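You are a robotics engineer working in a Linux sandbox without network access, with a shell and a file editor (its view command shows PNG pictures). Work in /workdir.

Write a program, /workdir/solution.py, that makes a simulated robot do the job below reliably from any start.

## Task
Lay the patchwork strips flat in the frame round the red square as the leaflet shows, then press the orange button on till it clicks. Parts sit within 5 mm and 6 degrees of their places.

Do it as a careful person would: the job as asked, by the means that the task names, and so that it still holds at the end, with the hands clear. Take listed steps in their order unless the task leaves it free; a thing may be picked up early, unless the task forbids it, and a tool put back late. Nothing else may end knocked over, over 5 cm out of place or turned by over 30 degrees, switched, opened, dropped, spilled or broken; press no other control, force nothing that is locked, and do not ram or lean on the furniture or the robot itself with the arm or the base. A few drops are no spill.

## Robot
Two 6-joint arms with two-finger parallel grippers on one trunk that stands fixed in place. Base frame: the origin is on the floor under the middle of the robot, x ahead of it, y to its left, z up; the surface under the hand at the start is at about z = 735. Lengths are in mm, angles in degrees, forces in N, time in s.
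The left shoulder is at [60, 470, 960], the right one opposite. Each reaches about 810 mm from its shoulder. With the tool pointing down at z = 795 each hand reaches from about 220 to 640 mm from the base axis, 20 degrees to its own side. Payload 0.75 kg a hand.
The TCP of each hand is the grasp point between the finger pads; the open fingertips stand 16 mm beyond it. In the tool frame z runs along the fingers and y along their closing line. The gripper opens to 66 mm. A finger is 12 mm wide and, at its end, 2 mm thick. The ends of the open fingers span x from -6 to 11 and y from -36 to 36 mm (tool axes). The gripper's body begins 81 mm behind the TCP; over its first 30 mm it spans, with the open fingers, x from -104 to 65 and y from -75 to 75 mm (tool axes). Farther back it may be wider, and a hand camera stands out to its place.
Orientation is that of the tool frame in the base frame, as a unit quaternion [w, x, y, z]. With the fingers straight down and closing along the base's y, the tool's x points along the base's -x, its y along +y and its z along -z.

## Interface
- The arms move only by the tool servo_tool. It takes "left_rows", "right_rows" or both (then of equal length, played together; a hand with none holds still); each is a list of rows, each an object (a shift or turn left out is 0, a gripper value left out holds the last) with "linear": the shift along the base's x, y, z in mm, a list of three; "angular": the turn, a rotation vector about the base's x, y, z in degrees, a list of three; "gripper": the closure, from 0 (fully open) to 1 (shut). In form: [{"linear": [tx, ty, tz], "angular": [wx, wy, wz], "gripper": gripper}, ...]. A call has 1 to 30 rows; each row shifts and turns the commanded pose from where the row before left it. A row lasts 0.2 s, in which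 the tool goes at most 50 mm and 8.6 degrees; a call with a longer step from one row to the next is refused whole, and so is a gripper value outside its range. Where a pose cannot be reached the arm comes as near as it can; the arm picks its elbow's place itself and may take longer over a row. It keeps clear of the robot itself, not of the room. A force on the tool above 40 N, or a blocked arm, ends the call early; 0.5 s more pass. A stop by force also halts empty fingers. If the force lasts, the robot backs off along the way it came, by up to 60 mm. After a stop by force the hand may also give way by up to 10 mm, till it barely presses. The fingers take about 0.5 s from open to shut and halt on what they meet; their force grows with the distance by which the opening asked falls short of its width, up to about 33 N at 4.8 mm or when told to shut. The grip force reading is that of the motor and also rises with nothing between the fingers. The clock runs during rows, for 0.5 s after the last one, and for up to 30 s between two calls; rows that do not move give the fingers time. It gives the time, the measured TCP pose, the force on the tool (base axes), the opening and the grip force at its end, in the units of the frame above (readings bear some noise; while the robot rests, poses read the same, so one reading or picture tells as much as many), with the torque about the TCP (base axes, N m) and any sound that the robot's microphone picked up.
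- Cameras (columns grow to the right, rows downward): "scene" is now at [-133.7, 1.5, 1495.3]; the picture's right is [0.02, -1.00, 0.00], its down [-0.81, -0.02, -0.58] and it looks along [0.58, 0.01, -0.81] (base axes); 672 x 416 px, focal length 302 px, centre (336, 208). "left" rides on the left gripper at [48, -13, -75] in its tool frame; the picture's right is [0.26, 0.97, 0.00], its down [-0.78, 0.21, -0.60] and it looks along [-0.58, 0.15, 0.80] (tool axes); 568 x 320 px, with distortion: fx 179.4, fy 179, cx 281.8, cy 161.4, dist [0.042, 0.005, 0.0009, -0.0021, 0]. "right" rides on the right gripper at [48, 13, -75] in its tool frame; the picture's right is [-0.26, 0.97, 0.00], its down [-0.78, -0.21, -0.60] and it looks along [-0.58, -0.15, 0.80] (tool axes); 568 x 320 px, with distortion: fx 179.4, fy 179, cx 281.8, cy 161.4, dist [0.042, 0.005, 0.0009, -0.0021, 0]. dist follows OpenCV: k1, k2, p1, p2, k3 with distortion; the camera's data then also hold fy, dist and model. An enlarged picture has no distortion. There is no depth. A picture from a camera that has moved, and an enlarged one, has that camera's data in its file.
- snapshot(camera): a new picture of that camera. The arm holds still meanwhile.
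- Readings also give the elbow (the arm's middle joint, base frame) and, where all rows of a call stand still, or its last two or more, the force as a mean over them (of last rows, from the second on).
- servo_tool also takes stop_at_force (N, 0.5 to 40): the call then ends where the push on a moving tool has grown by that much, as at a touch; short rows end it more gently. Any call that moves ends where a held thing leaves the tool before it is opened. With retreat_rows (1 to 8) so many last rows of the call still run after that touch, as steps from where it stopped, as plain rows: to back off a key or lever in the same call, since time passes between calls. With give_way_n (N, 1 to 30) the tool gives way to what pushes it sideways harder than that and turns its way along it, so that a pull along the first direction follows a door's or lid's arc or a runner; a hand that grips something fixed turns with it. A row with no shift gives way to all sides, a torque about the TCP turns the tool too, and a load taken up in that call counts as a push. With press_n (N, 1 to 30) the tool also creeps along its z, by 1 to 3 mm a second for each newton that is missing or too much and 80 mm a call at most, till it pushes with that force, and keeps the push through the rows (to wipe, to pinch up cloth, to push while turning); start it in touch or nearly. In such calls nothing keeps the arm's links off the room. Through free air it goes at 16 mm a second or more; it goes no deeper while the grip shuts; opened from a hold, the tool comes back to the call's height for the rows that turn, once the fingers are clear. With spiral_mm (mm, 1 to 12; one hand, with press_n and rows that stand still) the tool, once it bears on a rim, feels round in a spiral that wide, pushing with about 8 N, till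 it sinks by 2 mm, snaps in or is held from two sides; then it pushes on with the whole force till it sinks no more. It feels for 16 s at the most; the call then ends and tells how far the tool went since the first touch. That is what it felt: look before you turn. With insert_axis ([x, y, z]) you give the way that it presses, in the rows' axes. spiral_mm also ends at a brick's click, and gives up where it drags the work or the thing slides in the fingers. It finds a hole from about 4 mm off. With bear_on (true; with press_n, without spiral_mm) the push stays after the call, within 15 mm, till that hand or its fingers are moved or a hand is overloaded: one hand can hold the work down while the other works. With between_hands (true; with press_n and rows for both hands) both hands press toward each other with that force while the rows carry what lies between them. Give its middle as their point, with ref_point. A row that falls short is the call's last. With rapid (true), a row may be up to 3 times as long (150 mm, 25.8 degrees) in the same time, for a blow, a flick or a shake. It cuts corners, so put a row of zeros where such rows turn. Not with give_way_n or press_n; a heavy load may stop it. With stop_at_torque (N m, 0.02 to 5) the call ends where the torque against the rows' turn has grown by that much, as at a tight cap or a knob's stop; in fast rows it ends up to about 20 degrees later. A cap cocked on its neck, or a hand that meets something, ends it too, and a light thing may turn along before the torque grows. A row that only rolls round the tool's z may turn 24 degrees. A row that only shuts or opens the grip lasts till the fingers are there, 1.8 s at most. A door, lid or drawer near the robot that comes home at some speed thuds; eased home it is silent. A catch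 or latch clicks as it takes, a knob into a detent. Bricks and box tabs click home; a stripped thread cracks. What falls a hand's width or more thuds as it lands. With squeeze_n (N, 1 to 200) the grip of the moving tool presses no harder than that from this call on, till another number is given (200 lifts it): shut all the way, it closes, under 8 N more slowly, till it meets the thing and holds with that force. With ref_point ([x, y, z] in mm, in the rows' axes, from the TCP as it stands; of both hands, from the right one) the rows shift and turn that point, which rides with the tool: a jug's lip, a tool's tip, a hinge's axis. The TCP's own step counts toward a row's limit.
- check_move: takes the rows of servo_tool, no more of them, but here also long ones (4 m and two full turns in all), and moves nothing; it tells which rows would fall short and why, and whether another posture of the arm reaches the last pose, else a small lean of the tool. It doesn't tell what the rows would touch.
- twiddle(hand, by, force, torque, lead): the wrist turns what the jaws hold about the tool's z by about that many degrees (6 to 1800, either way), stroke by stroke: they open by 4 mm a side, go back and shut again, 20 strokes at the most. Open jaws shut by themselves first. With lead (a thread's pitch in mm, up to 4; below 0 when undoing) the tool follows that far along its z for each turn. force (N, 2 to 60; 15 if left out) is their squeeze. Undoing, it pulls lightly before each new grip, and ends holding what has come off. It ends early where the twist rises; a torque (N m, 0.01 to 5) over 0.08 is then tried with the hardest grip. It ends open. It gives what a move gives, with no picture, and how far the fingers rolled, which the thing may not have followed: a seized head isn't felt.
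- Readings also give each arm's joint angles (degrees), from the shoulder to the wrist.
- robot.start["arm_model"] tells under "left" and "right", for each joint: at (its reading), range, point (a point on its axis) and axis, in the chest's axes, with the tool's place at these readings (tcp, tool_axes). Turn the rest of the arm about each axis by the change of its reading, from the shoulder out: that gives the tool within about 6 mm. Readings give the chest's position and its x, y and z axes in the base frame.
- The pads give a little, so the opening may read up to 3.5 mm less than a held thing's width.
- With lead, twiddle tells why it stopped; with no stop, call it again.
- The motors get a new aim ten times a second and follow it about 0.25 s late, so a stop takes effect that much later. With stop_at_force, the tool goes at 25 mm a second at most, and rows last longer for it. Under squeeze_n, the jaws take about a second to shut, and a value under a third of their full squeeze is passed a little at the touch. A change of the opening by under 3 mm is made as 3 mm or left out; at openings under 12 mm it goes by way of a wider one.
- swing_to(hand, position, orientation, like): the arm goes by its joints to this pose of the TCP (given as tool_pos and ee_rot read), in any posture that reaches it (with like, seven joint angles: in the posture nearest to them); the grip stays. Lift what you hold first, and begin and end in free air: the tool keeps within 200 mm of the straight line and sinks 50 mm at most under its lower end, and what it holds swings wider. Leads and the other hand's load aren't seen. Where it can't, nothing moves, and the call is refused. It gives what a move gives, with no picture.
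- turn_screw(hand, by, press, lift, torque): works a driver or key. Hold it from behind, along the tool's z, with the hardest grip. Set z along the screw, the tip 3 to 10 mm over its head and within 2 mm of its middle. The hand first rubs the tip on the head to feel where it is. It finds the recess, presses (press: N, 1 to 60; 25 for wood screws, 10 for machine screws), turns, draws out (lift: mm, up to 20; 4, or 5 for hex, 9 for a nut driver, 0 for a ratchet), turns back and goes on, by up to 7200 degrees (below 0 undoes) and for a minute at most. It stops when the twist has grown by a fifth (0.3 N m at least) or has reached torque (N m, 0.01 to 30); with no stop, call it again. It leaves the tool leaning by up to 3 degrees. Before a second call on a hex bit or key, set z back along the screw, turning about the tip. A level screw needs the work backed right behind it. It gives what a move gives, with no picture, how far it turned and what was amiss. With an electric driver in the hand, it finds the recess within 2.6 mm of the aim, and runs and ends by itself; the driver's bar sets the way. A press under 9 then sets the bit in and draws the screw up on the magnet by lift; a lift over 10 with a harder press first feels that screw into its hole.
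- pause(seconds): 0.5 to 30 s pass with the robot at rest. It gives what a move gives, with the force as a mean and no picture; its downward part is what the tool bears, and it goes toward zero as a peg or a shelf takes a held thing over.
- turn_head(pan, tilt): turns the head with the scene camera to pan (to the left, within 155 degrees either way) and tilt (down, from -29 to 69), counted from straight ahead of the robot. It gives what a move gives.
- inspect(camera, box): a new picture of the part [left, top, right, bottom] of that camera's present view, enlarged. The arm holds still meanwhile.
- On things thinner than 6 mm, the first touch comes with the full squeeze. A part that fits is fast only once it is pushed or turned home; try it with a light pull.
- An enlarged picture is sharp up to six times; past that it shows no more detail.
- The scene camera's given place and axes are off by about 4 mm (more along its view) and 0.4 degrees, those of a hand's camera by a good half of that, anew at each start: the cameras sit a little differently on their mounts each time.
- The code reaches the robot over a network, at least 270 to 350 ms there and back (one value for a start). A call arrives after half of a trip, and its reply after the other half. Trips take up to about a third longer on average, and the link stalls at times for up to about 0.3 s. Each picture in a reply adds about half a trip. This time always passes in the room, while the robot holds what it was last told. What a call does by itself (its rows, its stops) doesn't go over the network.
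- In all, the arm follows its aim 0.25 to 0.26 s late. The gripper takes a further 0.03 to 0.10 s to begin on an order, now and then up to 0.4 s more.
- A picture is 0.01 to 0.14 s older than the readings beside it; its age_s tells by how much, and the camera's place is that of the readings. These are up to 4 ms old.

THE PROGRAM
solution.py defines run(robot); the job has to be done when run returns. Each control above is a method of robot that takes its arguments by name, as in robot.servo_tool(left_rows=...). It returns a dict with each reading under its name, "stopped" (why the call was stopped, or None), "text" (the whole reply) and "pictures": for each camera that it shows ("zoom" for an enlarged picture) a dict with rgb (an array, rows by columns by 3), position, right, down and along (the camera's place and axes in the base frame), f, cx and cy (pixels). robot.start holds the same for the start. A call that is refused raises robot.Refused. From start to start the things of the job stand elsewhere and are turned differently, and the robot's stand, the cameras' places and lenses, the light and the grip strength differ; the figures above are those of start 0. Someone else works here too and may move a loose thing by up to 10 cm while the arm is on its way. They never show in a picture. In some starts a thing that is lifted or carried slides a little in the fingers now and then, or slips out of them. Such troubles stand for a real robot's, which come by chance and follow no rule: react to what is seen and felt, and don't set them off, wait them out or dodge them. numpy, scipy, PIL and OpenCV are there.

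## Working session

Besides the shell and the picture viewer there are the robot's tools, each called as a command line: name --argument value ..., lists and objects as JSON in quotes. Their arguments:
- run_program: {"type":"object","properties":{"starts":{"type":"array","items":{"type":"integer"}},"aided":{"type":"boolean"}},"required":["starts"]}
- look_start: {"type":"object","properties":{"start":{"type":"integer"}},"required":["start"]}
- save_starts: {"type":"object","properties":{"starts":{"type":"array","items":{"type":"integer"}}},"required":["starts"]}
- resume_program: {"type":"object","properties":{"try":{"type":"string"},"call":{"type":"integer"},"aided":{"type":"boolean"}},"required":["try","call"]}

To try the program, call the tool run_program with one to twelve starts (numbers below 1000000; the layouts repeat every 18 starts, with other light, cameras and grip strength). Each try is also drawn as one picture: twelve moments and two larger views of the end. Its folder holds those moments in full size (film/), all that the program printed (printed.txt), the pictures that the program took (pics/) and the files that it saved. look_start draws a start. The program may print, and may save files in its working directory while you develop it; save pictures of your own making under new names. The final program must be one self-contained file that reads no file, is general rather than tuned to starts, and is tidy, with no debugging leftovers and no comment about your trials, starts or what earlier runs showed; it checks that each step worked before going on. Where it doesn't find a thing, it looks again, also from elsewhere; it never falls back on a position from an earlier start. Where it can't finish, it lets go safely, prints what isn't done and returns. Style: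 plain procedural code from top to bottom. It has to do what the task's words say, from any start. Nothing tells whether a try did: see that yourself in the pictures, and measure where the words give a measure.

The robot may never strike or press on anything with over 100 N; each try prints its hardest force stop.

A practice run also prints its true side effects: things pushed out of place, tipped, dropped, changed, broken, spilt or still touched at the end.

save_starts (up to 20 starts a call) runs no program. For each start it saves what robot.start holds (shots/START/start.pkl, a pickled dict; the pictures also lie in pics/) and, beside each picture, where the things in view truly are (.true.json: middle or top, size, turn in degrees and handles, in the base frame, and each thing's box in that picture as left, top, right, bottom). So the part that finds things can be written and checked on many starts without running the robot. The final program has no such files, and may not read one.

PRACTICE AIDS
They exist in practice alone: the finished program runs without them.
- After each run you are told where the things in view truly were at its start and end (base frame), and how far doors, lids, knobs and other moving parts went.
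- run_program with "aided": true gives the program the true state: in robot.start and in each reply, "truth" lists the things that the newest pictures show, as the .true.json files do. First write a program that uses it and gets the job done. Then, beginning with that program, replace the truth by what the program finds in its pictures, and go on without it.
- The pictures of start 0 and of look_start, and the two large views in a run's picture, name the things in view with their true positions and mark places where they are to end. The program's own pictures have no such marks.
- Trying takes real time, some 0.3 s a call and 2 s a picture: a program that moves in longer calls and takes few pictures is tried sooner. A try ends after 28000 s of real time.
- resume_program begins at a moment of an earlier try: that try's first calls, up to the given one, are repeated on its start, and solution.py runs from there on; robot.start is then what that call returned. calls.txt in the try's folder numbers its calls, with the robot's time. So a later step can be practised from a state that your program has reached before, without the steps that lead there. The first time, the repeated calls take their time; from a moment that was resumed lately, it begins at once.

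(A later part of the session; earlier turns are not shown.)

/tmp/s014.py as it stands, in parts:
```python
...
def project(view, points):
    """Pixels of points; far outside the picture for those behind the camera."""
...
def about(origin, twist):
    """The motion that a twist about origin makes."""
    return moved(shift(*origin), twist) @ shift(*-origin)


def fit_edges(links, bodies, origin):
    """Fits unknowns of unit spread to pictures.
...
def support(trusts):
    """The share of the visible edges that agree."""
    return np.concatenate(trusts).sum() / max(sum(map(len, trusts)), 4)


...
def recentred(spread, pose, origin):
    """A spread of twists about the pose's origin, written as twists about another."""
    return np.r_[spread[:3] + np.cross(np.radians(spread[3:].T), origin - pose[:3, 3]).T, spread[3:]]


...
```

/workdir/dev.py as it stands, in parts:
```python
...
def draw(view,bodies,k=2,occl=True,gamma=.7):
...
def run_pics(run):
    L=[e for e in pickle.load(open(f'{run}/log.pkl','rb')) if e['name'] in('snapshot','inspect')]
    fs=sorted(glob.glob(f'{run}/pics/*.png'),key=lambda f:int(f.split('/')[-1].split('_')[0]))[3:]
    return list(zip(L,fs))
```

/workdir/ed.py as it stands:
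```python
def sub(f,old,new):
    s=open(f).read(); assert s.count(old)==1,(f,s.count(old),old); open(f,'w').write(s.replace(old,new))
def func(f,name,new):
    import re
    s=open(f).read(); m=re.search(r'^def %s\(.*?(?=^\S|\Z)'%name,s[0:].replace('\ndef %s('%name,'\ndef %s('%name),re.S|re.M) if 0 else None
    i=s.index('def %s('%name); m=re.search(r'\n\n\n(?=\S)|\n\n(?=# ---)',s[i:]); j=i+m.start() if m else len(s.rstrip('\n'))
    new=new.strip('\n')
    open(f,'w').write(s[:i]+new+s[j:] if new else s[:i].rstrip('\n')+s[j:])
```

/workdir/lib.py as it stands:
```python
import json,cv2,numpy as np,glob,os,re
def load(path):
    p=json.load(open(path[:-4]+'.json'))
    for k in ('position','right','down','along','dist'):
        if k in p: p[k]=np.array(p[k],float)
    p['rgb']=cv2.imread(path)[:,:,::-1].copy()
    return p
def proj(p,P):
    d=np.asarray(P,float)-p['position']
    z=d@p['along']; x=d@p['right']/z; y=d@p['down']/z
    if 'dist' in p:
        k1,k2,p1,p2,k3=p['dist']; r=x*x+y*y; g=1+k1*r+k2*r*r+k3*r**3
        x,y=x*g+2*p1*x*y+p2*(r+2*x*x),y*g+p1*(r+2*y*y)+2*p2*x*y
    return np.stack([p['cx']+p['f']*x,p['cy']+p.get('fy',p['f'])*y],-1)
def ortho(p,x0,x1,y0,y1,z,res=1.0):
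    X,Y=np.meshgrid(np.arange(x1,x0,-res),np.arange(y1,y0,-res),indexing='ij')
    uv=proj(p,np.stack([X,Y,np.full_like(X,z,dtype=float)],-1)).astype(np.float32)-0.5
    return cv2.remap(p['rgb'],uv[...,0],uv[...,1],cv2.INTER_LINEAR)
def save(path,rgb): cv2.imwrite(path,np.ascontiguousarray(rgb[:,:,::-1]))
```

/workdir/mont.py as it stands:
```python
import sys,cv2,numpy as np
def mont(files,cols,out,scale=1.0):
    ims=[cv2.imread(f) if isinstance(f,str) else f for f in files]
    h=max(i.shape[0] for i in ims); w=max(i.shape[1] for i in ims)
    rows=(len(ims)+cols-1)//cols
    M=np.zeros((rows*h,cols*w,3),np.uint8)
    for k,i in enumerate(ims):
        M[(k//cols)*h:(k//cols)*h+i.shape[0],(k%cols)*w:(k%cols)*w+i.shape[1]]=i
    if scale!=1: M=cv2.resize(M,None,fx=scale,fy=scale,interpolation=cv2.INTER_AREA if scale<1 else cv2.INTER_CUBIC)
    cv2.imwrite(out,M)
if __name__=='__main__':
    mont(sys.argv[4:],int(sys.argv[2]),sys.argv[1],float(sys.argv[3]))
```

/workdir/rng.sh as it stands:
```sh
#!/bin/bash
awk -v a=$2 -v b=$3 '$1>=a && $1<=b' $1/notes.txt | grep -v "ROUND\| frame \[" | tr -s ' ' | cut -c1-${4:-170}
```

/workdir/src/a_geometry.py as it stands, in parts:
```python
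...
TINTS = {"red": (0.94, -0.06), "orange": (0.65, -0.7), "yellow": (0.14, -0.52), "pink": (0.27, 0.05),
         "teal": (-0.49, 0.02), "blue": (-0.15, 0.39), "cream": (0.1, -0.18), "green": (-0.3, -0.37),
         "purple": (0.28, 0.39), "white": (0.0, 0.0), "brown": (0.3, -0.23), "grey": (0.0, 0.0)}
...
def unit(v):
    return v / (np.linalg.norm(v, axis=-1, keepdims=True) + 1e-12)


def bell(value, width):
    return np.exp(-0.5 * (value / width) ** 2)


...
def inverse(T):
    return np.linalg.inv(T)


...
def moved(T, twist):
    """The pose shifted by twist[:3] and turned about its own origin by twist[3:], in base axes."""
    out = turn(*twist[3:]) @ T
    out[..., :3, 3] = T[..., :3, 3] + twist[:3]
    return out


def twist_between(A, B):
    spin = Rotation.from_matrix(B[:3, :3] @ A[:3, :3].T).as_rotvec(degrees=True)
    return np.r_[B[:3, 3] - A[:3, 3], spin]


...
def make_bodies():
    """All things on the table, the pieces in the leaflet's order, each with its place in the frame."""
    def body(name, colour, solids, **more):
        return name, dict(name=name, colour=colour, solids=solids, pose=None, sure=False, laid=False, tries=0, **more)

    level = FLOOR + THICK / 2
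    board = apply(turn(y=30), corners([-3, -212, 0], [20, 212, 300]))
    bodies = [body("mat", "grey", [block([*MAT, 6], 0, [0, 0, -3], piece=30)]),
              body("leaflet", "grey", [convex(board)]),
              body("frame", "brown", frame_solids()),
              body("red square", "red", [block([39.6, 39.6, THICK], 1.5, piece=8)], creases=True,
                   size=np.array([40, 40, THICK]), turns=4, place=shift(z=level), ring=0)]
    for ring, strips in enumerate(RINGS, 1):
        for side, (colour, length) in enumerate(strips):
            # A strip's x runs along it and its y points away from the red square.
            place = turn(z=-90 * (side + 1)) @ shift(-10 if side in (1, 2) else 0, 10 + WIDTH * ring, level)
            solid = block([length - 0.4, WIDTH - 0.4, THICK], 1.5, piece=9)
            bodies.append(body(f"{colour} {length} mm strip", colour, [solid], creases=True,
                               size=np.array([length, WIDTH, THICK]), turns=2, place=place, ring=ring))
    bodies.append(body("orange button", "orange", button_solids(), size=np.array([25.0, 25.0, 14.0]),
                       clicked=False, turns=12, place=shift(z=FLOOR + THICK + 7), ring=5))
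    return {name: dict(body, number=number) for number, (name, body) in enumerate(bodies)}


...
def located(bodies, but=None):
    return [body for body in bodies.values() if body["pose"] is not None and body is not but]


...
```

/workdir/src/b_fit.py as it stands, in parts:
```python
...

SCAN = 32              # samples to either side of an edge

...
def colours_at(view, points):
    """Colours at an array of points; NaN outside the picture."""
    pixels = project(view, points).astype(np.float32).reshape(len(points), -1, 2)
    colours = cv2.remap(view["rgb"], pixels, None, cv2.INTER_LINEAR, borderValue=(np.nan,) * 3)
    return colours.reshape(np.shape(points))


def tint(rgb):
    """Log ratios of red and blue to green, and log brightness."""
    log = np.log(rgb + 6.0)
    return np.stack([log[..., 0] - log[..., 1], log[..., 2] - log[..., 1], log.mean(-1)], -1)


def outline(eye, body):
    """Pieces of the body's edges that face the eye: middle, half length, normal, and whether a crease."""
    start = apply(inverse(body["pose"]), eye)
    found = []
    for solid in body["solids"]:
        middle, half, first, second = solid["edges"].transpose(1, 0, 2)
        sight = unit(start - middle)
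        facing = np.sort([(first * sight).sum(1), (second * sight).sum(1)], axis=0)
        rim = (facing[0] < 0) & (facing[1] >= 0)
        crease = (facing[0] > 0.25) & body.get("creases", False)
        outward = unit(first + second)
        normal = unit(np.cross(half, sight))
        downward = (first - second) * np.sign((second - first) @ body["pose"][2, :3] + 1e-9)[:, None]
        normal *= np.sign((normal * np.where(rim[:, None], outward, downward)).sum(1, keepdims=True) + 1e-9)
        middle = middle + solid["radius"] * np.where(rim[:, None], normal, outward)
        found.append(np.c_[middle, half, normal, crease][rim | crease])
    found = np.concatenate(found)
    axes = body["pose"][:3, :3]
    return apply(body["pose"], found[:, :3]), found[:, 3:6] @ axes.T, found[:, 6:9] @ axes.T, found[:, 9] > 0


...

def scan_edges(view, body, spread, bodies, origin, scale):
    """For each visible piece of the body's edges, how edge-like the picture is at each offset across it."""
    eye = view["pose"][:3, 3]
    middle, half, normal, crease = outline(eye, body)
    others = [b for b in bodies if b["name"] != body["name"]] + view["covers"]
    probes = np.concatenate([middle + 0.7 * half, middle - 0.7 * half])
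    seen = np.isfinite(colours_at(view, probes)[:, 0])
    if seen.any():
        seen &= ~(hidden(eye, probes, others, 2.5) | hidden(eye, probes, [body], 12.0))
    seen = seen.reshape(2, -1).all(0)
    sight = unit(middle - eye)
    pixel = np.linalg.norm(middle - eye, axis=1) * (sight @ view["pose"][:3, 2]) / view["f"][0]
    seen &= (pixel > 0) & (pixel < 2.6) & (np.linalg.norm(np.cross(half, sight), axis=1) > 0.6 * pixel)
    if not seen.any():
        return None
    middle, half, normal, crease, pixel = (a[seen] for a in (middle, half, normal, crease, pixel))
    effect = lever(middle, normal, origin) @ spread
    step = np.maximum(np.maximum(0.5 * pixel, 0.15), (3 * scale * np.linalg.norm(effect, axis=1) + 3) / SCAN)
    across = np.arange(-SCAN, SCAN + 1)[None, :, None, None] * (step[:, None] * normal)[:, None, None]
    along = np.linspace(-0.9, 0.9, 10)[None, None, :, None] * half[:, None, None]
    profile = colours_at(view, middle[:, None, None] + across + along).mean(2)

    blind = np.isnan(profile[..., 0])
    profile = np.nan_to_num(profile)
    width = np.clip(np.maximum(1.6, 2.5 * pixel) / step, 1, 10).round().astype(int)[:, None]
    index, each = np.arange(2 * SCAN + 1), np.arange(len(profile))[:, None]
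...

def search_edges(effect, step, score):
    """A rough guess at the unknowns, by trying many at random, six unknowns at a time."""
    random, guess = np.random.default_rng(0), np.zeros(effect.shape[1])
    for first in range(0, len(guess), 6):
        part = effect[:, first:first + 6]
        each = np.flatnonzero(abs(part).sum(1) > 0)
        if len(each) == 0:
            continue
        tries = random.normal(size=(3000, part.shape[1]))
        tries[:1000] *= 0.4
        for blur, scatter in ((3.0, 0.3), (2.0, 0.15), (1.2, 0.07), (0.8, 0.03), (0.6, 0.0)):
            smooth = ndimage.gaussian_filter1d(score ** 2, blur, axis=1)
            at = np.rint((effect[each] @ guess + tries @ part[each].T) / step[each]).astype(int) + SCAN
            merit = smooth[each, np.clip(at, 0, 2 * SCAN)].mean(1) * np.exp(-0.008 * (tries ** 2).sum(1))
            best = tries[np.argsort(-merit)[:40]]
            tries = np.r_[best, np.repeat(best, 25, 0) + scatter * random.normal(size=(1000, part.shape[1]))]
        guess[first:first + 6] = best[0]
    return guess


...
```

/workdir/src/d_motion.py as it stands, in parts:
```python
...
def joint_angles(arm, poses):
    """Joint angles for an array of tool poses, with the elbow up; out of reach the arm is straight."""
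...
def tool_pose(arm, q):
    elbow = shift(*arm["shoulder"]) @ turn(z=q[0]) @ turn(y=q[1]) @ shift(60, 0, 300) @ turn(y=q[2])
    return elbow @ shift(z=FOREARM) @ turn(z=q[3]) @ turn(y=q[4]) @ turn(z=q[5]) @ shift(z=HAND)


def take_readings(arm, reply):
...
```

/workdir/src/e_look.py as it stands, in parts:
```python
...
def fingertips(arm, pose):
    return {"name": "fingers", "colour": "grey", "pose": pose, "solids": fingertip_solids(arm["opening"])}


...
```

run_program --starts '[5]' --aided true

```text
start 5: the program crashed; ended at 135 s after 65 calls; force stops 0; side effects: none; picture: runs/016_start5/film.png
truly, at the start (base frame, mm): patchwork frame middle [461.0, -52.0, 755.0], turned -89.0 degrees; red centre square middle [295.0, -114.0, 749.0], turned -77.0 degrees; yellow patchwork strip middle [286.0, -11.0, 749.0], turned -130.0 degrees; pink patchwork strip middle [358.0, -212.0, 749.0], turned 156.0 degrees; teal patchwork strip middle [506.0, 347.0, 749.0], turned 177.0 degrees; blue patchwork strip middle [557.0, 139.0, 749.0], turned -87.0 degrees; cream patchwork strip middle [327.0, -375.0, 749.0], turned 125.0 degrees; yellow patchwork strip middle [304.0, 355.0, 749.0], turned -155.0 degrees; green patchwork strip middle [351.0, -512.0, 746.0], turned 171.0 degrees; purple patchwork strip middle [466.0, -262.0, 749.0], turned -87.0 degrees; pink patchwork strip middle [300.0, 156.0, 749.0], turned -89.0 degrees; white patchwork strip middle [280.0, -221.0, 749.0], turned -70.0 degrees; blue patchwork strip middle [559.0, 283.0, 749.0], turned -89.0 degrees; teal patchwork strip middle [494.0, 178.0, 749.0], turned -89.0 degrees; yellow patchwork strip middle [420.0, -372.0, 749.0], turned 85.0 degrees; cream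 patchwork strip middle [417.0, 369.0, 749.0], turned 98.0 degrees
truly, at the end (base frame, mm): patchwork frame middle [461.0, -52.0, 755.0], turned -89.0 degrees; red centre square middle [475.0, -49.0, 768.0], turned 92.0 degrees; yellow patchwork strip middle [286.0, -11.0, 749.0], turned -130.0 degrees; pink patchwork strip middle [358.0, -212.0, 749.0], turned 156.0 degrees; teal patchwork strip middle [506.0, 347.0, 749.0], turned 177.0 degrees; blue patchwork strip middle [557.0, 139.0, 749.0], turned -87.0 degrees; cream patchwork strip middle [327.0, -375.0, 749.0], turned 125.0 degrees; yellow patchwork strip middle [304.0, 355.0, 749.0], turned -155.0 degrees; green patchwork strip middle [351.0, -512.0, 746.0], turned 171.0 degrees; purple patchwork strip middle [466.0, -262.0, 749.0], turned -87.0 degrees; pink patchwork strip middle [300.0, 156.0, 749.0], turned -89.0 degrees; white patchwork strip middle [280.0, -221.0, 749.0], turned -70.0 degrees; blue patchwork strip middle [559.0, 283.0, 749.0], turned -89.0 degrees; teal patchwork strip middle [494.0, 178.0, 749.0], turned -89.0 degrees; yellow patchwork strip middle [420.0, -372.0, 749.0], turned 85.0 degrees; cream patchwork strip middle [417.0, 369.0, 749.0], turned 98.0 degrees
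the red square is not where it should be
calls 65 real 112 cpu 27
Traceback (most recent call last):
  File "solution.py", line 1759, in run
    try: _run(BOT)
         ~~~~^^^^^
  File "solution.py", line 1676, in run
    try: move_piece(job,B[n],B["frame"]["pose"],[])
         ~~~~~~~~~~^^^^^^^^^^^^^^^^^^^^^^^^^^^^^^^^
  File "solution.py", line 1465, in move_piece
    plan = plan_move(job, piece, frame_pose, keep_clear)
  File "solution.py", line 1267, in plan_move
    roll = quarter_roll(bodies, piece)
  File "solution.py", line 1257, in quarter_roll
    sides = beyond(bodies["mat"], MAT / 2, apply(resting(piece), [Y, -Y]))
                                                 ~~~~~~~^^^^^^^
  File "solution.py", line 1248, in resting
    return piece["pose"] @ turn(x=-roll_of(piece["pose"]))
                                   ~~~~~~~^^^^^^^^^^^^^^^
  File "solution.py", line 996, in roll_of
    return np.degrees(np.arctan2(pose[2, 1], pose[2, 2]))
                                 ~~~~^^^^^^
TypeError: 'NoneType' object is not subscriptable
```

```bash
cd /workdir && ./rng.sh runs/016_start5 33 66 200; cat /tmp/r0.txt | tail -3; python3 mont.py pics/tmp.png 2 0.6 runs/016_start5/round00[5-9]*.jpg
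```

```text
33 miss [-0.5 -0.2 -1.1 0.1 0.1 -0. ]
33 travel 16 0.0
34 PLAN red square right frame cost -0.03 direct -0.03 grip [4.6 0. 7. ] slant 0 roll 0 [462.2 -47.8]
34 travel 16 0.0
37 look [-1.2 1.5 1.7 -0.9 -0.3 -0.6] marks 0.77/151 fing 0.65/12 piece 0.87/22 0.84/18 g 1 [0.78, 0.86] [ 0.8 0.2 -0.8 -0.4 -3.1 0. ] ERR [-1.4 0.8 -0.8] yaw -0.6 tilt 3/0
38 miss [ 0.2 -0.4 -2.8 -0.2 0. 0. ]
40 look [ 0.2 -0.1 -0.5 0.1 0.1 -0. ] marks 0.77/110 fing 0.29/12 piece 0.94/24 0.75/18 g 1 [0.78, 0.86] [-0.3 -0.2 -0.8 -0.8 -2.5 -0.3] ERR [-1.7 0.6 -0.8] yaw -0.8 tilt 3/0
41 miss [ 2. 1.6 0.2 0.2 -0.1 0. ]
42 miss [ 0.4 -0.4 -1.4 -0.1 0. 0. ]
43 shut 38.4 depth 12.69
44 miss [ 0.8 0.9 -2.8 -0.1 -0. 0.2]
44 travel 23 0.0
47 look [ 2.5 -1.1 -2.4 -0.2 0.4 -0.2] marks 0.68/84 fing 0.24/1 piece 0.73/16 0.00/0 g 1 [0.65, 0.73] [-2.5 -0.2 -2.3 0. 1.4 -0.1] ERR [-1.6 0. -3.5] yaw -0.3 tilt 5/4
48 miss [ 0. -1.2 -2.3 -1.2 0.7 -0.3]
49 miss [ 1.2 1.4 0.9 -0.2 0.1 -0. ]
51 look [ 0.7 -0.5 -1.1 -0.2 -0.1 -0.2] marks 0.70/90 fing 0.58/3 piece 0.77/18 0.00/0 g 1 [0.69, 0.77] [ 0.4 0. 0.4 0. 3.9 -0. ] ERR [-1. 0.1 -3.6] yaw -0.2 tilt 4/1
52 miss [ 0. 0.1 -0.6 0.1 -0.2 0.3]
52 > over think [ 0.1 0.1 23.4] true [ 2. -1. 26.] yaw -0.1 tilt 6 F [ 4.8 5.3 -2.9]
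53 miss [ 2.3 2.5 8.7 0.7 -0.6 0.2]
53 > h14 think [ 2.5 2.6 22.8] true [ 4. 1. 25.] yaw -0.1 tilt 6 F [ 1. -0.3 -0.8]
54 miss [ 1.2 2.4 14.3 0.9 -1.1 -0. ]
54 > h6 think [ 1.5 2.6 20.4] true [ 3. 1. 22.] yaw -0.1 tilt 7 F [-2.4 -3.1 6.8]
55 miss [ 4.3 7.3 20.9 1.7 -1.3 0.1]
55 > h0 think [ 4.7 7.7 21. ] true [ 6. 6. 23.] yaw -0.1 tilt 7 F [0. 1.3 8. ]
57 miss [ 1.7 1.9 1.2 0.1 -0.1 0. ]
60 look [ 0.9 -1. -0.9 -0.2 -0.3 -0.4] marks 0.72/120 fing 0.50/15 piece 0.24/22 0.00/0 g 0 [0.24, 0.22] [1.1 1.7 0. 0. 0. 0.6] ERR [-12.8 -1.1 -12. ] yaw -1.3 tilt 0/50
61 miss [ 1.9 1.9 2.1 0.1 -0.2 0.1]
61 travel 25 0.0
65 weak red square 0.13 1.53
```

```bash
cd /workdir && cat > t12.py <<'EOF'
from dev import *
def jac(arm,q):
    T=tool_pose(arm,q); return np.array([twist_between(T,tool_pose(arm,q+0.01*e))/0.01 for e in np.eye(6)]).T
for run in sys.argv[1:]:
  L=pickle.load(open(run+'/log.pkl','rb'))
  for h,s in (('left',1),('right',-1)):
    arm={'name':h,'clicks':0,'shoulder':np.array([60,470.*s,960])}; C=None; D=[];T=[];Q=[];seg=[];k=0
    for e in L:
        r=e['kw'].get(h+'_rows')
        if not r or e['name']!='servo_tool': continue
        o=e['out']; take_readings(arm,o)
        if C is None or o['stopped']: C=arm['read']; k+=1; continue
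        for x in r: C=moved(C,np.r_[x['linear'],x['angular']])
        q=joint_angles(arm,arm['read']); J=jac(arm,q)
        tau=J[:3].T@arm['force']*np.degrees(1)/1000+J[3:].T@np.array(o[h+'_moment'])
        D.append(joint_angles(arm,C)-q); T.append(-tau); Q.append(q); seg.append(k)
    D,T,Q,seg=map(np.array,(D,T,Q,seg)); ok=(np.abs(np.diff(Q,axis=0)).max(1)<8)&(np.diff(seg)==0)
    d,t=np.diff(D,axis=0)[ok],np.diff(T,axis=0)[ok]
    print(run,h,ok.sum(),'Nm/deg',(d*t).sum(0)/(d*d).sum(0),(t*t).sum(0)/(d*t).sum(0),'sd',d.std(0))
EOF
python3 t12.py runs/014_start0 runs/014_start5 runs/016_start5; cat /tmp/r0.txt | tail -3; grep -l "stiff" t*.py exp/*.py
```

```text
runs/014_start0 left 144 Nm/deg [ 1.72  0.61 -0.94  0.2   2.47  0.  ] [ 58.04  52.13 -53.55   5.95   9.41   5.81] sd [0.09 0.28 0.39 0.22 0.37 0.26]
runs/014_start0 right 404 Nm/deg [ 0.46 -0.34  1.71  0.2   0.64  0.05] [ 21.71 -56.21  14.35   4.92  34.52   0.53] sd [0.16 0.38 0.56 0.19 0.35 0.29]
runs/014_start5 left 146 Nm/deg [ 3.74 -0.19  1.76  0.11  2.37  0.03] [  28.5  -171.05   29.19    8.8    16.67    0.74] sd [0.09 0.43 0.53 0.23 0.39 0.27]
runs/014_start5 right 207 Nm/deg [ 1.03 -1.58  2.41  0.17  0.03  0.01] [  8.44 -15.11   9.92   5.31 711.7    2.87] sd [0.17 0.34 0.58 0.19 0.36 0.27]
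runs/016_start5 left 1 Nm/deg [-241.26  -12.02   15.1    -0.85   -8.02    0.07] [-241.26  -12.02   15.1    -0.85   -8.02    0.07] sd [0. 0. 0. 0. 0. 0.]
runs/016_start5 right 17 Nm/deg [-0.31  0.9   0.57 -0.1   1.77 -0.07] [-159.74    9.49   30.19   -3.56   11.16   -0.37] sd [0.07 0.57 0.56 0.23 0.29 0.22]
```

```bash
cd /workdir && sleep 200; cat /tmp/r0.txt /tmp/r5.txt | tail -5 | cut -c1-200; tail -1 runs/014_start0/replay/notes.txt | cut -c1-100; cat > cases.py <<'EOF'
from dev import *
import os
def cases(run):
    f=run+'/cases.pkl'; f=f if os.path.exists(f) else run+'/replay/cases.pkl'
    P={e['n']:p for e,p in run_pics(run)}; fh=open(f,'rb')
    while True:
        try: c=pickle.load(fh)
        except EOFError: return
        c['files']=P[c['n']-1],P[c['n']]; c['run']=run; yield c
def setup(c,B):
    for k,(p,s) in c['poses'].items(): B[k].update(pose=p,sure=s)
    return [dict(c[k],rgb=load(f)['rgb'].astype(np.float32)) for k,f in zip(('near','far'),c['files'])]
def fit_case(c,B,guesses=None):
    near,far=setup(c,B); piece=B[c['piece']]; tool=c['tool']; origin=tool[:3,3]
    hand, still = c['doubt'] * np.diag([2, 2, 2, 0.7, 0.7, 0.7]), np.zeros((6, 6))
    marks = [(near, body, np.c_[-hand, still]) for body in located(B, but=piece) if body["sure"]]
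    marks.append((dict(far, covers=far["covers"][::2]), fingertips(c, tool), np.c_[hand, still]))
    fits=[]
    for pose,spread,favour in guesses or c['guesses']:
        own = np.c_[hand if c["held"] else still, recentred(spread, pose, origin)]
        links = [(near, dict(piece, pose=pose), own - np.c_[hand, still]),(far, dict(piece, pose=pose), own)]
        u,t = fit_edges(marks + links, located(B), origin)
        fits.append(dict(tool=moved(tool, hand @ u[:6]),pose=about(origin, own @ u) @ pose,marks=support(t[:len(marks)]),support=support(t[-2:]),favour=favour,nfar=len(t[-1])))
    return fits
EOF
```

```text
Looking again: the hand does not get where it should
Looking again: the hand does not get where it should
Looking again: the hand does not get where it should
Not done: the button has not clicked.
calls 711 real 127 cpu 157
1106 ROUND frame [413.7  -8. ] -0.27 re40(-1.4 -0.9 -0.3d) ye40(-1.0 -0.9 -0.1d) pi60(-2.2 -0.6 -1.0
```

```bash
cd /workdir && cat > t13.py <<'EOF'
from cases import *
B=make_bodies(); ims=[]
for c in cases('runs/014_start0'):
    if c['n'] in map(int,sys.argv[1:]):
        f=fit_case(c,B)[0]; near,far=setup(c,B); p=dict(B[c['piece']],pose=f['pose']); near['pose']=f['tool']@inverse(c['tool'])@near['pose']
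        for v in (near,far):
            im=draw(v,[p],4,gamma=.8); u=(project(v,f['pose'][:3,3])*4).astype(int); im=np.pad(im,((200,200),(200,200),(0,0))); ims.append(im[u[1]+20:u[1]+380,u[0]+20:u[0]+380])
mont(ims,4,'pics/tmp.png')
EOF
grep "look" runs/014_start0/notes.txt | awk '$1>30&&$1<135{printf "%s ",$1}'; python3 t13.py 36 39 57 60
```

```text
31 36 39 46 57 61 68 79 82 88 99 103 117 120 128 132 
```

View /workdir/pics/tmp.png

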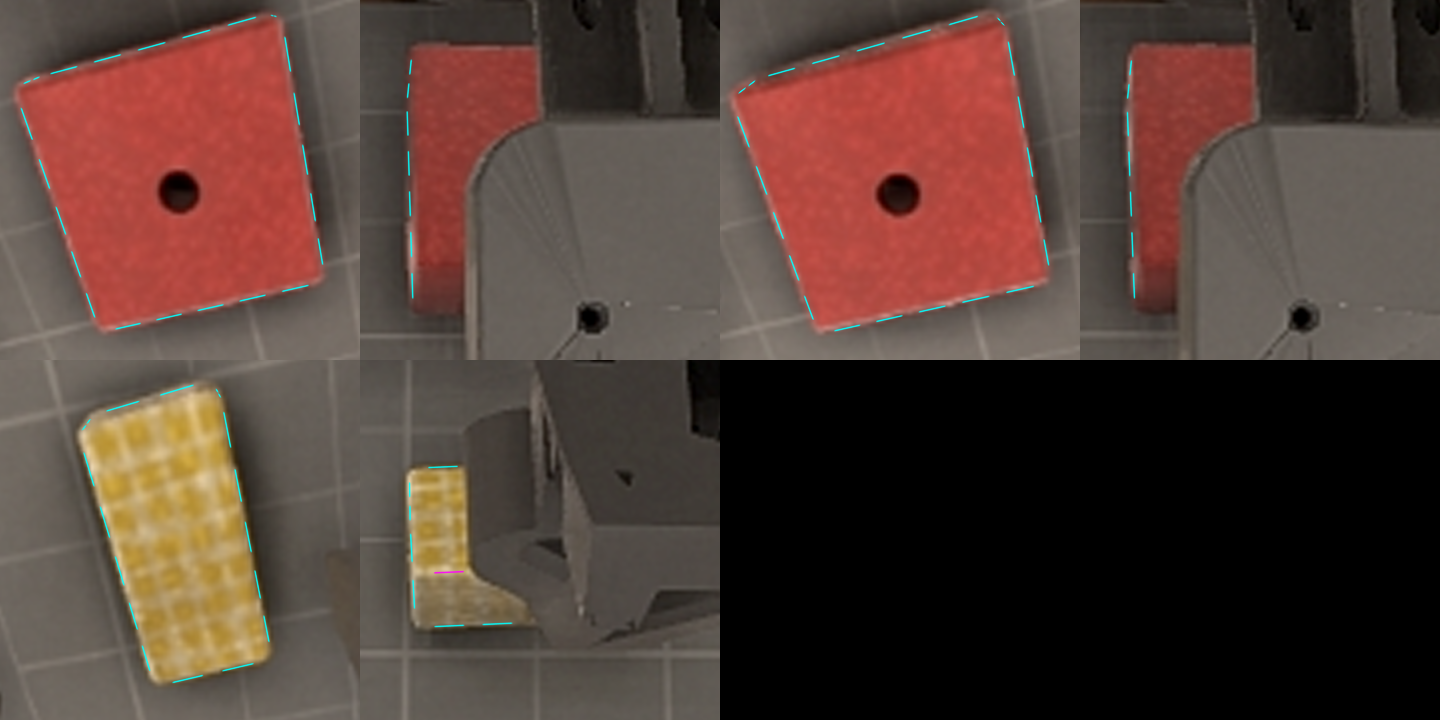

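```bash
cd /workdir && cat > t14.py <<'EOF'
from cases import *
np.set_printoptions(precision=1,suppress=True,linewidth=200)
B=make_bodies(); H=[];Ly=[]
for run in sys.argv[1:]:
  for c in cases(run):
    if not c['piece'] or c['n']>810 or (c['held'] and c['doubt']<1): continue
    F=fit_case(c,B); g0=c['guesses'][0][0]
    if c['held']:
        d=[twist_between(c['grip'],inverse(f['tool'])@f['pose'])[[0,2,4]] for f in F]
        H.append([F[0]['support'],F[1]['support'],*d[0],*d[1]])
        if F[0]['support']<.65 or F[1]['support']>F[0]['support']+.06: print('held',c['n'],c['piece'],'%.2f %.2f'%(F[0]['support'],F[1]['support']),d[0],d[1],F[0]['nfar'])
    else:
        d=twist_between(F[0]['pose'],F[1]['pose']); Ly.append([F[0]['support'],F[1]['support'],F[0]['marks'],d[2],np.hypot(d[3],d[4])])
        if F[0]['support']<.6 or F[1]['support']>F[0]['support']+.06: print('lying',c['n'],c['piece'],'%.2f %.2f'%(F[0]['support'],F[1]['support']),d,c['truth'] and c['truth']['tilt'])
np.set_printoptions(precision=2)
print('held',np.mean(H,0),np.std(H,0)); print('lying',np.mean(Ly,0),np.std(Ly,0))
EOF
python3 t14.py runs/014_start0 runs/016_start5 > /tmp/a.txt & sleep 3; python3 - <<'EOF'
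from ed import *
B='src/b_fit.py'
sub(B,'''        rim = (facing[0] < 0) & (facing[1] >= 0)
        crease = (facing[0] > 0.25) & body.get("creases", False)
''','''        # Cloth that is seen at a grazing angle does not show its colour.
        grazing = 0.2 * body.get("cloth", False)
        rim = (facing[0] < grazing) & (facing[1] >= grazing)
        crease = (facing[0] > 0.25) & body.get("cloth", False)
''')
s=open('src/a_geometry.py').read().replace('creases=True','cloth=True'); open('src/a_geometry.py','w').write(s)
s=open(B).read(); i=s.index('    step = np.maximum(np.maximum(0.5 * pixel'); j=s.index('def search_edges')
s=s[:i]+'''    step = np.maximum(np.maximum(0.5 * pixel, 0.15), (3 * scale * np.linalg.norm(effect, axis=1) + 5) / SCAN)
    across = np.arange(-SCAN, SCAN + 1)[None, :, None, None] * (step[:, None] * normal)[:, None, None]
    along = np.linspace(-0.9, 0.9, 10)[None, None, :, None] * half[:, None, None]
    samples = colours_at(view, middle[:, None, None] + across + along)
    blind = np.isnan(samples[..., 0]).any(2)
    samples = np.nan_to_num(samples)
    profile = np.dstack([samples.mean(2), np.log(samples[..., 2] + 6).std(2), blind])

    inside, outside = either_side(profile, np.maximum(1.6, 2.5 * pixel) / step)
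    strength = contrast(inside, outside)
    if body.get("cloth"):
        # The pattern of the cloth makes edges too, but they vanish over a wider stretch.
        strength = np.minimum(strength, 1.3 * contrast(*either_side(profile, 5.0 / step)))
    own = np.array(TINTS[body["colour"]])
    apart = np.linalg.norm(tint(np.array([inside, outside])[..., :3])[..., :2] - view["grey"] - own, axis=-1)
    strength *= 0.1 + 0.9 * bell(np.maximum(apart[0], apart[1] * crease[:, None]), 0.12 + 0.35 * np.linalg.norm(own))
    strength[inside[..., 4] + outside[..., 4] > 0] = 0
    slope = (np.gradient(profile[..., :3], axis=1) * unit(outside[..., :3] - inside[..., :3])).sum(-1)
    return {"effect": effect, "step": step, "pixel": pixel, "score": strength / (strength + 0.15),
            "slope": ndimage.gaussian_filter1d(slope, 1.0, axis=1)}


'''+s[j:]
s=s.replace('def scan_edges(','''def either_side(profile, widths):
    """Means of each profile over so many samples before and after each sample."""
    index, each = np.arange(2 * SCAN + 1), np.arange(len(profile))[:, None]
    width = np.minimum(np.maximum(widths.round().astype(int), 1)[:, None], np.minimum(index, 2 * SCAN - index))
    total = np.cumsum(profile, 1) - profile / 2
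    count = np.maximum(width, 1)[..., None]
    return (total - total[each, index - width]) / count, (total[each, index + width] - total) / count


def contrast(inside, outside):
    """How much two patches differ in tint, brightness and roughness."""
    change = (tint(inside[..., :3]) - tint(outside[..., :3])) * [1, 1, 0.3]
    return np.hypot(np.linalg.norm(change, axis=-1), ROUGH * (inside[..., 3] - outside[..., 3]))


def scan_edges(''').replace('SCAN = 32 ','ROUGH = 1.0\nSCAN = 32 ')
open(B,'w').write(s)
EOF
sed -i 's/creases=True/cloth=True/' dev.py; python3 t14.py runs/014_start0 runs/016_start5 > /tmp/b.txt; wait; cat /tmp/a.txt; echo; cat /tmp/b.txt
```

```text
held 46 red square 0.72 0.80 [ 0.3  0.7 -0.3] [-0.7  2.1 -1.7] 16
lying 79 orange button 0.90 0.97 [ 0.9  0.1 -1.7  0.3  0.   0.4] None
lying 82 orange button 0.89 0.96 [ 1.   0.1 -1.9 -0.3  0.1  0. ] None
lying 117 red square 0.83 0.91 [ 0.3 -0.2 -0.9  2.8 -0.4  0.4] 0
lying 120 red square 0.78 0.88 [ 0.4 -0.3 -1.   2.3 -1.9  0.5] 0
held 128 red square 0.67 0.85 [ 0.1  2.  -0.2] [-0.1  3.3 -1.5] 13
lying 141 red square 0.70 0.89 [ 0.4 -0.  -1.5 -0.  -2.5  0.1] 0
held 229 teal 60 mm strip 0.75 0.84 [-1.5 -0.2 -0.5] [-1.7 -0.2 -2.2] 12
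lying 241 teal 60 mm strip 0.79 0.90 [ 0.6  0.  -1.5 -0.1 -2.2 -0. ] 0
lying 249 blue 80 mm strip 0.54 0.94 [-1.9 -0.7  5.3 -0.3 18.9  1.6] 19
lying 254 blue 80 mm strip 0.50 0.95 [-2.  -0.8  5.3 -0.3 19.   1.1] 19
held 260 blue 80 mm strip 0.45 0.34 [ 0.3  1.  -0. ] [-0.7  2.1 -1.5] 24
held 281 blue 80 mm strip 0.86 0.92 [-0.7 -0.3 -0.1] [-0.7 -0.4 -0.4] 0
held 349 yellow 100 mm strip 0.51 0.70 [0.4 0.5 0.1] [-5.3  8.8 -8.9] 0
lying 366 yellow 100 mm strip 0.39 0.41 [-0.1 -0.5 -0.6 -5.8  0.2  0.1] 90
lying 418 green 100 mm strip 0.83 0.92 [ 0.1 -0.  -0.6  0.3  3.  -0.1] 0
lying 426 purple 120 mm strip 0.80 0.91 [ 0.2 -0.2 -0.7 -0.1  4.1 -0. ] 0
lying 429 purple 120 mm strip 0.76 0.91 [ 0.2 -0.1 -0.7 -0.   4.1 -0.1] 0
held 436 purple 120 mm strip 0.81 0.95 [ 0.2  0.7 -0. ] [-0.2  1.9 -1.4] 0
lying 454 purple 120 mm strip 0.75 0.92 [ 0.1  0.  -0.7 -0.2  4.  -0.1] 0
lying 458 purple 120 mm strip 0.77 0.92 [ 0.3 -0.2 -0.9 -0.1  3.9 -0. ] 0
held 467 purple 120 mm strip 0.87 0.94 [-0.3  0.3 -0.2] [-1.2  1.3 -0.8] 0
lying 498 pink 120 mm strip 0.48 0.76 [-1.5  1.4  5.9 -6.   5.1 -1.8] 6
lying 501 pink 120 mm strip 0.46 0.81 [-1.4  0.7  5.8 -6.3  4.9 -1.6] 6
lying 518 pink 120 mm strip 0.76 0.87 [ 0.4  0.2 -0.1  2.3  8.6  0.3] 0
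lying 547 pink 120 mm strip 0.83 0.91 [ 0.4 -0.  -0.8  0.4 -1.   0.2] 0
lying 609 white 140 mm strip 0.84 0.96 [ 0.1 -0.2 -0.6 -0.3 -0.  -0. ] 0
lying 617 blue 140 mm strip 0.75 0.84 [-0.1 -0.  -0.3 -0.5  4.1 -0.1] 0
lying 622 blue 140 mm strip 0.75 0.85 [-0.1  0.2 -0.2 -0.5  5.  -0.2] 0
lying 642 blue 140 mm strip 0.78 0.88 [-0.5  0.   1.3 -0.9 -1.6 -0.3] 0
lying 650 teal 160 mm strip 0.82 0.88 [ 0.6  0.5 -0.8 -0.  -5.3 -0.1] 0
lying 712 yellow 160 mm strip 0.61 0.89 [ 0.5 -0.1 -0.7 -0.  -5.7 -0.5] 0
lying 772 purple 180 mm strip 0.79 0.88 [-0.6  0.2  0.5  1.2  3.5  0.3] None
lying 775 purple 180 mm strip 0.80 0.88 [-0.3  0.   0.2  1.2  3.2  0.2] None
held 785 purple 180 mm strip 0.56 0.80 [-0.2  0.1 -0.1] [-3.6  5.2 -3.5] 0
lying 37 red square 0.78 0.86 [ 0.5 -0.2 -0.8 -0.4 -3.1  0.1] 0
lying 40 red square 0.78 0.86 [ 0.4 -0.  -0.8 -0.8 -2.5 -0.3] 0
held 47 red square 0.65 0.73 [-1.  -0.2 -0. ] [-2.7  2.1 -1.4] 0
lying 60 red square 0.24 0.22 [-3.6 -0.1  0.1 -1.6  2.1  1. ] 50
held [ 0.77  0.81 -0.26  0.13 -0.09 -0.87  1.   -0.84] [0.11 0.12 0.59 0.6  0.22 1.32 2.1  1.85]
lying [ 0.81  0.88  0.72 -0.12  2.95] [0.14 0.11 0.08 1.54 3.91]

lying 61 yellow 40 mm strip 0.91 0.97 [-0.1  0.  -0.  -0.3  3.  -0. ] 0
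held 68 yellow 40 mm strip 0.74 0.81 [-0.2  0.4  0. ] [-0.9  1.5  0.6] 12
lying 79 orange button 0.89 0.97 [ 1.   0.1 -1.9  0.2 -0.1  0.3] None
lying 82 orange button 0.89 0.95 [ 1.   0.1 -1.9 -0.3  0.2  0. ] None
held 128 red square 0.83 0.94 [ 0.8  2.2 -0.2] [ 0.5  3.  -1.8] 13
lying 141 red square 0.72 0.86 [ 0.4 -0.1 -1.4  0.1 -2.3  0. ] 0
held 229 teal 60 mm strip 0.83 0.91 [-1.3 -0.3 -0.5] [-1.6 -0.3 -2.1] 12
lying 241 teal 60 mm strip 0.82 0.90 [ 0.6  0.1 -1.2 -0.4 -2.5  0.2] 0
lying 249 blue 80 mm strip 0.48 0.94 [-2.3 -0.3  5.4  0.1 19.   2. ] 19
lying 254 blue 80 mm strip 0.53 0.94 [-2.1 -0.4  5.3 -0.2 19.3  1.2] 19
held 260 blue 80 mm strip 0.46 0.41 [ 0.2  0.8 -0.1] [-0.1  1.5 -0.1] 24
lying 336 yellow 100 mm strip 0.79 0.87 [-0.5 -0.1  0.5 -1.   5.5 -0. ] 0
lying 340 yellow 100 mm strip 0.76 0.86 [-0.4 -0.1  0.3 -1.5  5.8 -0.1] 0
held 349 yellow 100 mm strip 0.47 0.59 [-0.1  0.6 -0.1] [-4.1  7.  -3.6] 0
lying 366 yellow 100 mm strip 0.39 0.88 [  1.1 -13.7   5.   24.3   1.8  -0.4] 90
lying 418 green 100 mm strip 0.85 0.93 [-0.1 -0.  -0.4  0.4  2.5  0. ] 0
lying 426 purple 120 mm strip 0.85 0.95 [ 0.1 -0.1 -0.6 -0.2  4.2 -0.1] 0
lying 429 purple 120 mm strip 0.82 0.97 [ 0.1 -0.1 -0.7 -0.1  4.1 -0.1] 0
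lying 454 purple 120 mm strip 0.79 0.94 [ 0.1 -0.2 -0.7 -0.3  4.2 -0.2] 0
lying 458 purple 120 mm strip 0.80 0.95 [ 0.3 -0.1 -0.9 -0.3  3.8 -0.1] 0
lying 498 pink 120 mm strip 0.38 0.75 [-1.7  1.3  6.  -6.   6.8 -2.1] 6
lying 501 pink 120 mm strip 0.36 0.77 [-0.8  1.   7.  -5.4  5.6  0.1] 6
lying 518 pink 120 mm strip 0.75 0.91 [-0.7 -0.2  1.2  2.4  8.8  0.4] 0
lying 522 pink 120 mm strip 0.79 0.91 [-0.2  0.   0.5  1.8  7.1  0.2] 0
lying 547 pink 120 mm strip 0.70 0.84 [ 0.4 -0.1 -1.1  0.7 -1.5  0.2] 0
held 597 white 140 mm strip 0.89 0.96 [ 0.7 -0.6 -0.3] [ 1.5 -1.2 -0.2] 2
lying 617 blue 140 mm strip 0.78 0.85 [ 0.   0.2 -0.4 -0.5  4.1 -0.2] 0
lying 622 blue 140 mm strip 0.75 0.85 [-0.1  0.1 -0.3 -0.4  4.8 -0.2] 0
lying 642 blue 140 mm strip 0.82 0.88 [-0.4  0.   1.1 -0.8 -1.  -0.3] 0
lying 712 yellow 160 mm strip 0.58 0.74 [ 0.4 -0.  -1.1  0.  -3.4 -0.5] 0
lying 772 purple 180 mm strip 0.80 0.88 [-0.4  0.2  0.3  1.2  3.5  0.2] None
lying 775 purple 180 mm strip 0.82 0.91 [-0.2  0.   0.1  1.1  3.   0.2] None
held 785 purple 180 mm strip 0.68 0.89 [-0.2  0.2 -0.2] [-2.4  4.7 -3.6] 0
lying 37 red square 0.84 0.91 [-0.1  0.   0.7  0.4 -1.9  0.1] 0
lying 40 red square 0.85 0.94 [-0.1  0.2  0.3  1.1 -1.7  0.5] 0
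lying 60 red square 0.23 0.24 [-0.   0.   0.1 -1.9 -1.6  0.4] 50
held [ 0.82  0.84 -0.21  0.06 -0.07 -0.54  0.54 -0.41] [0.12 0.12 0.59 0.65 0.2  1.09 1.84 1.18]
lying [0.81 0.89 0.73 0.2  3.16] [0.15 0.1  0.08 1.67 4.39]
```

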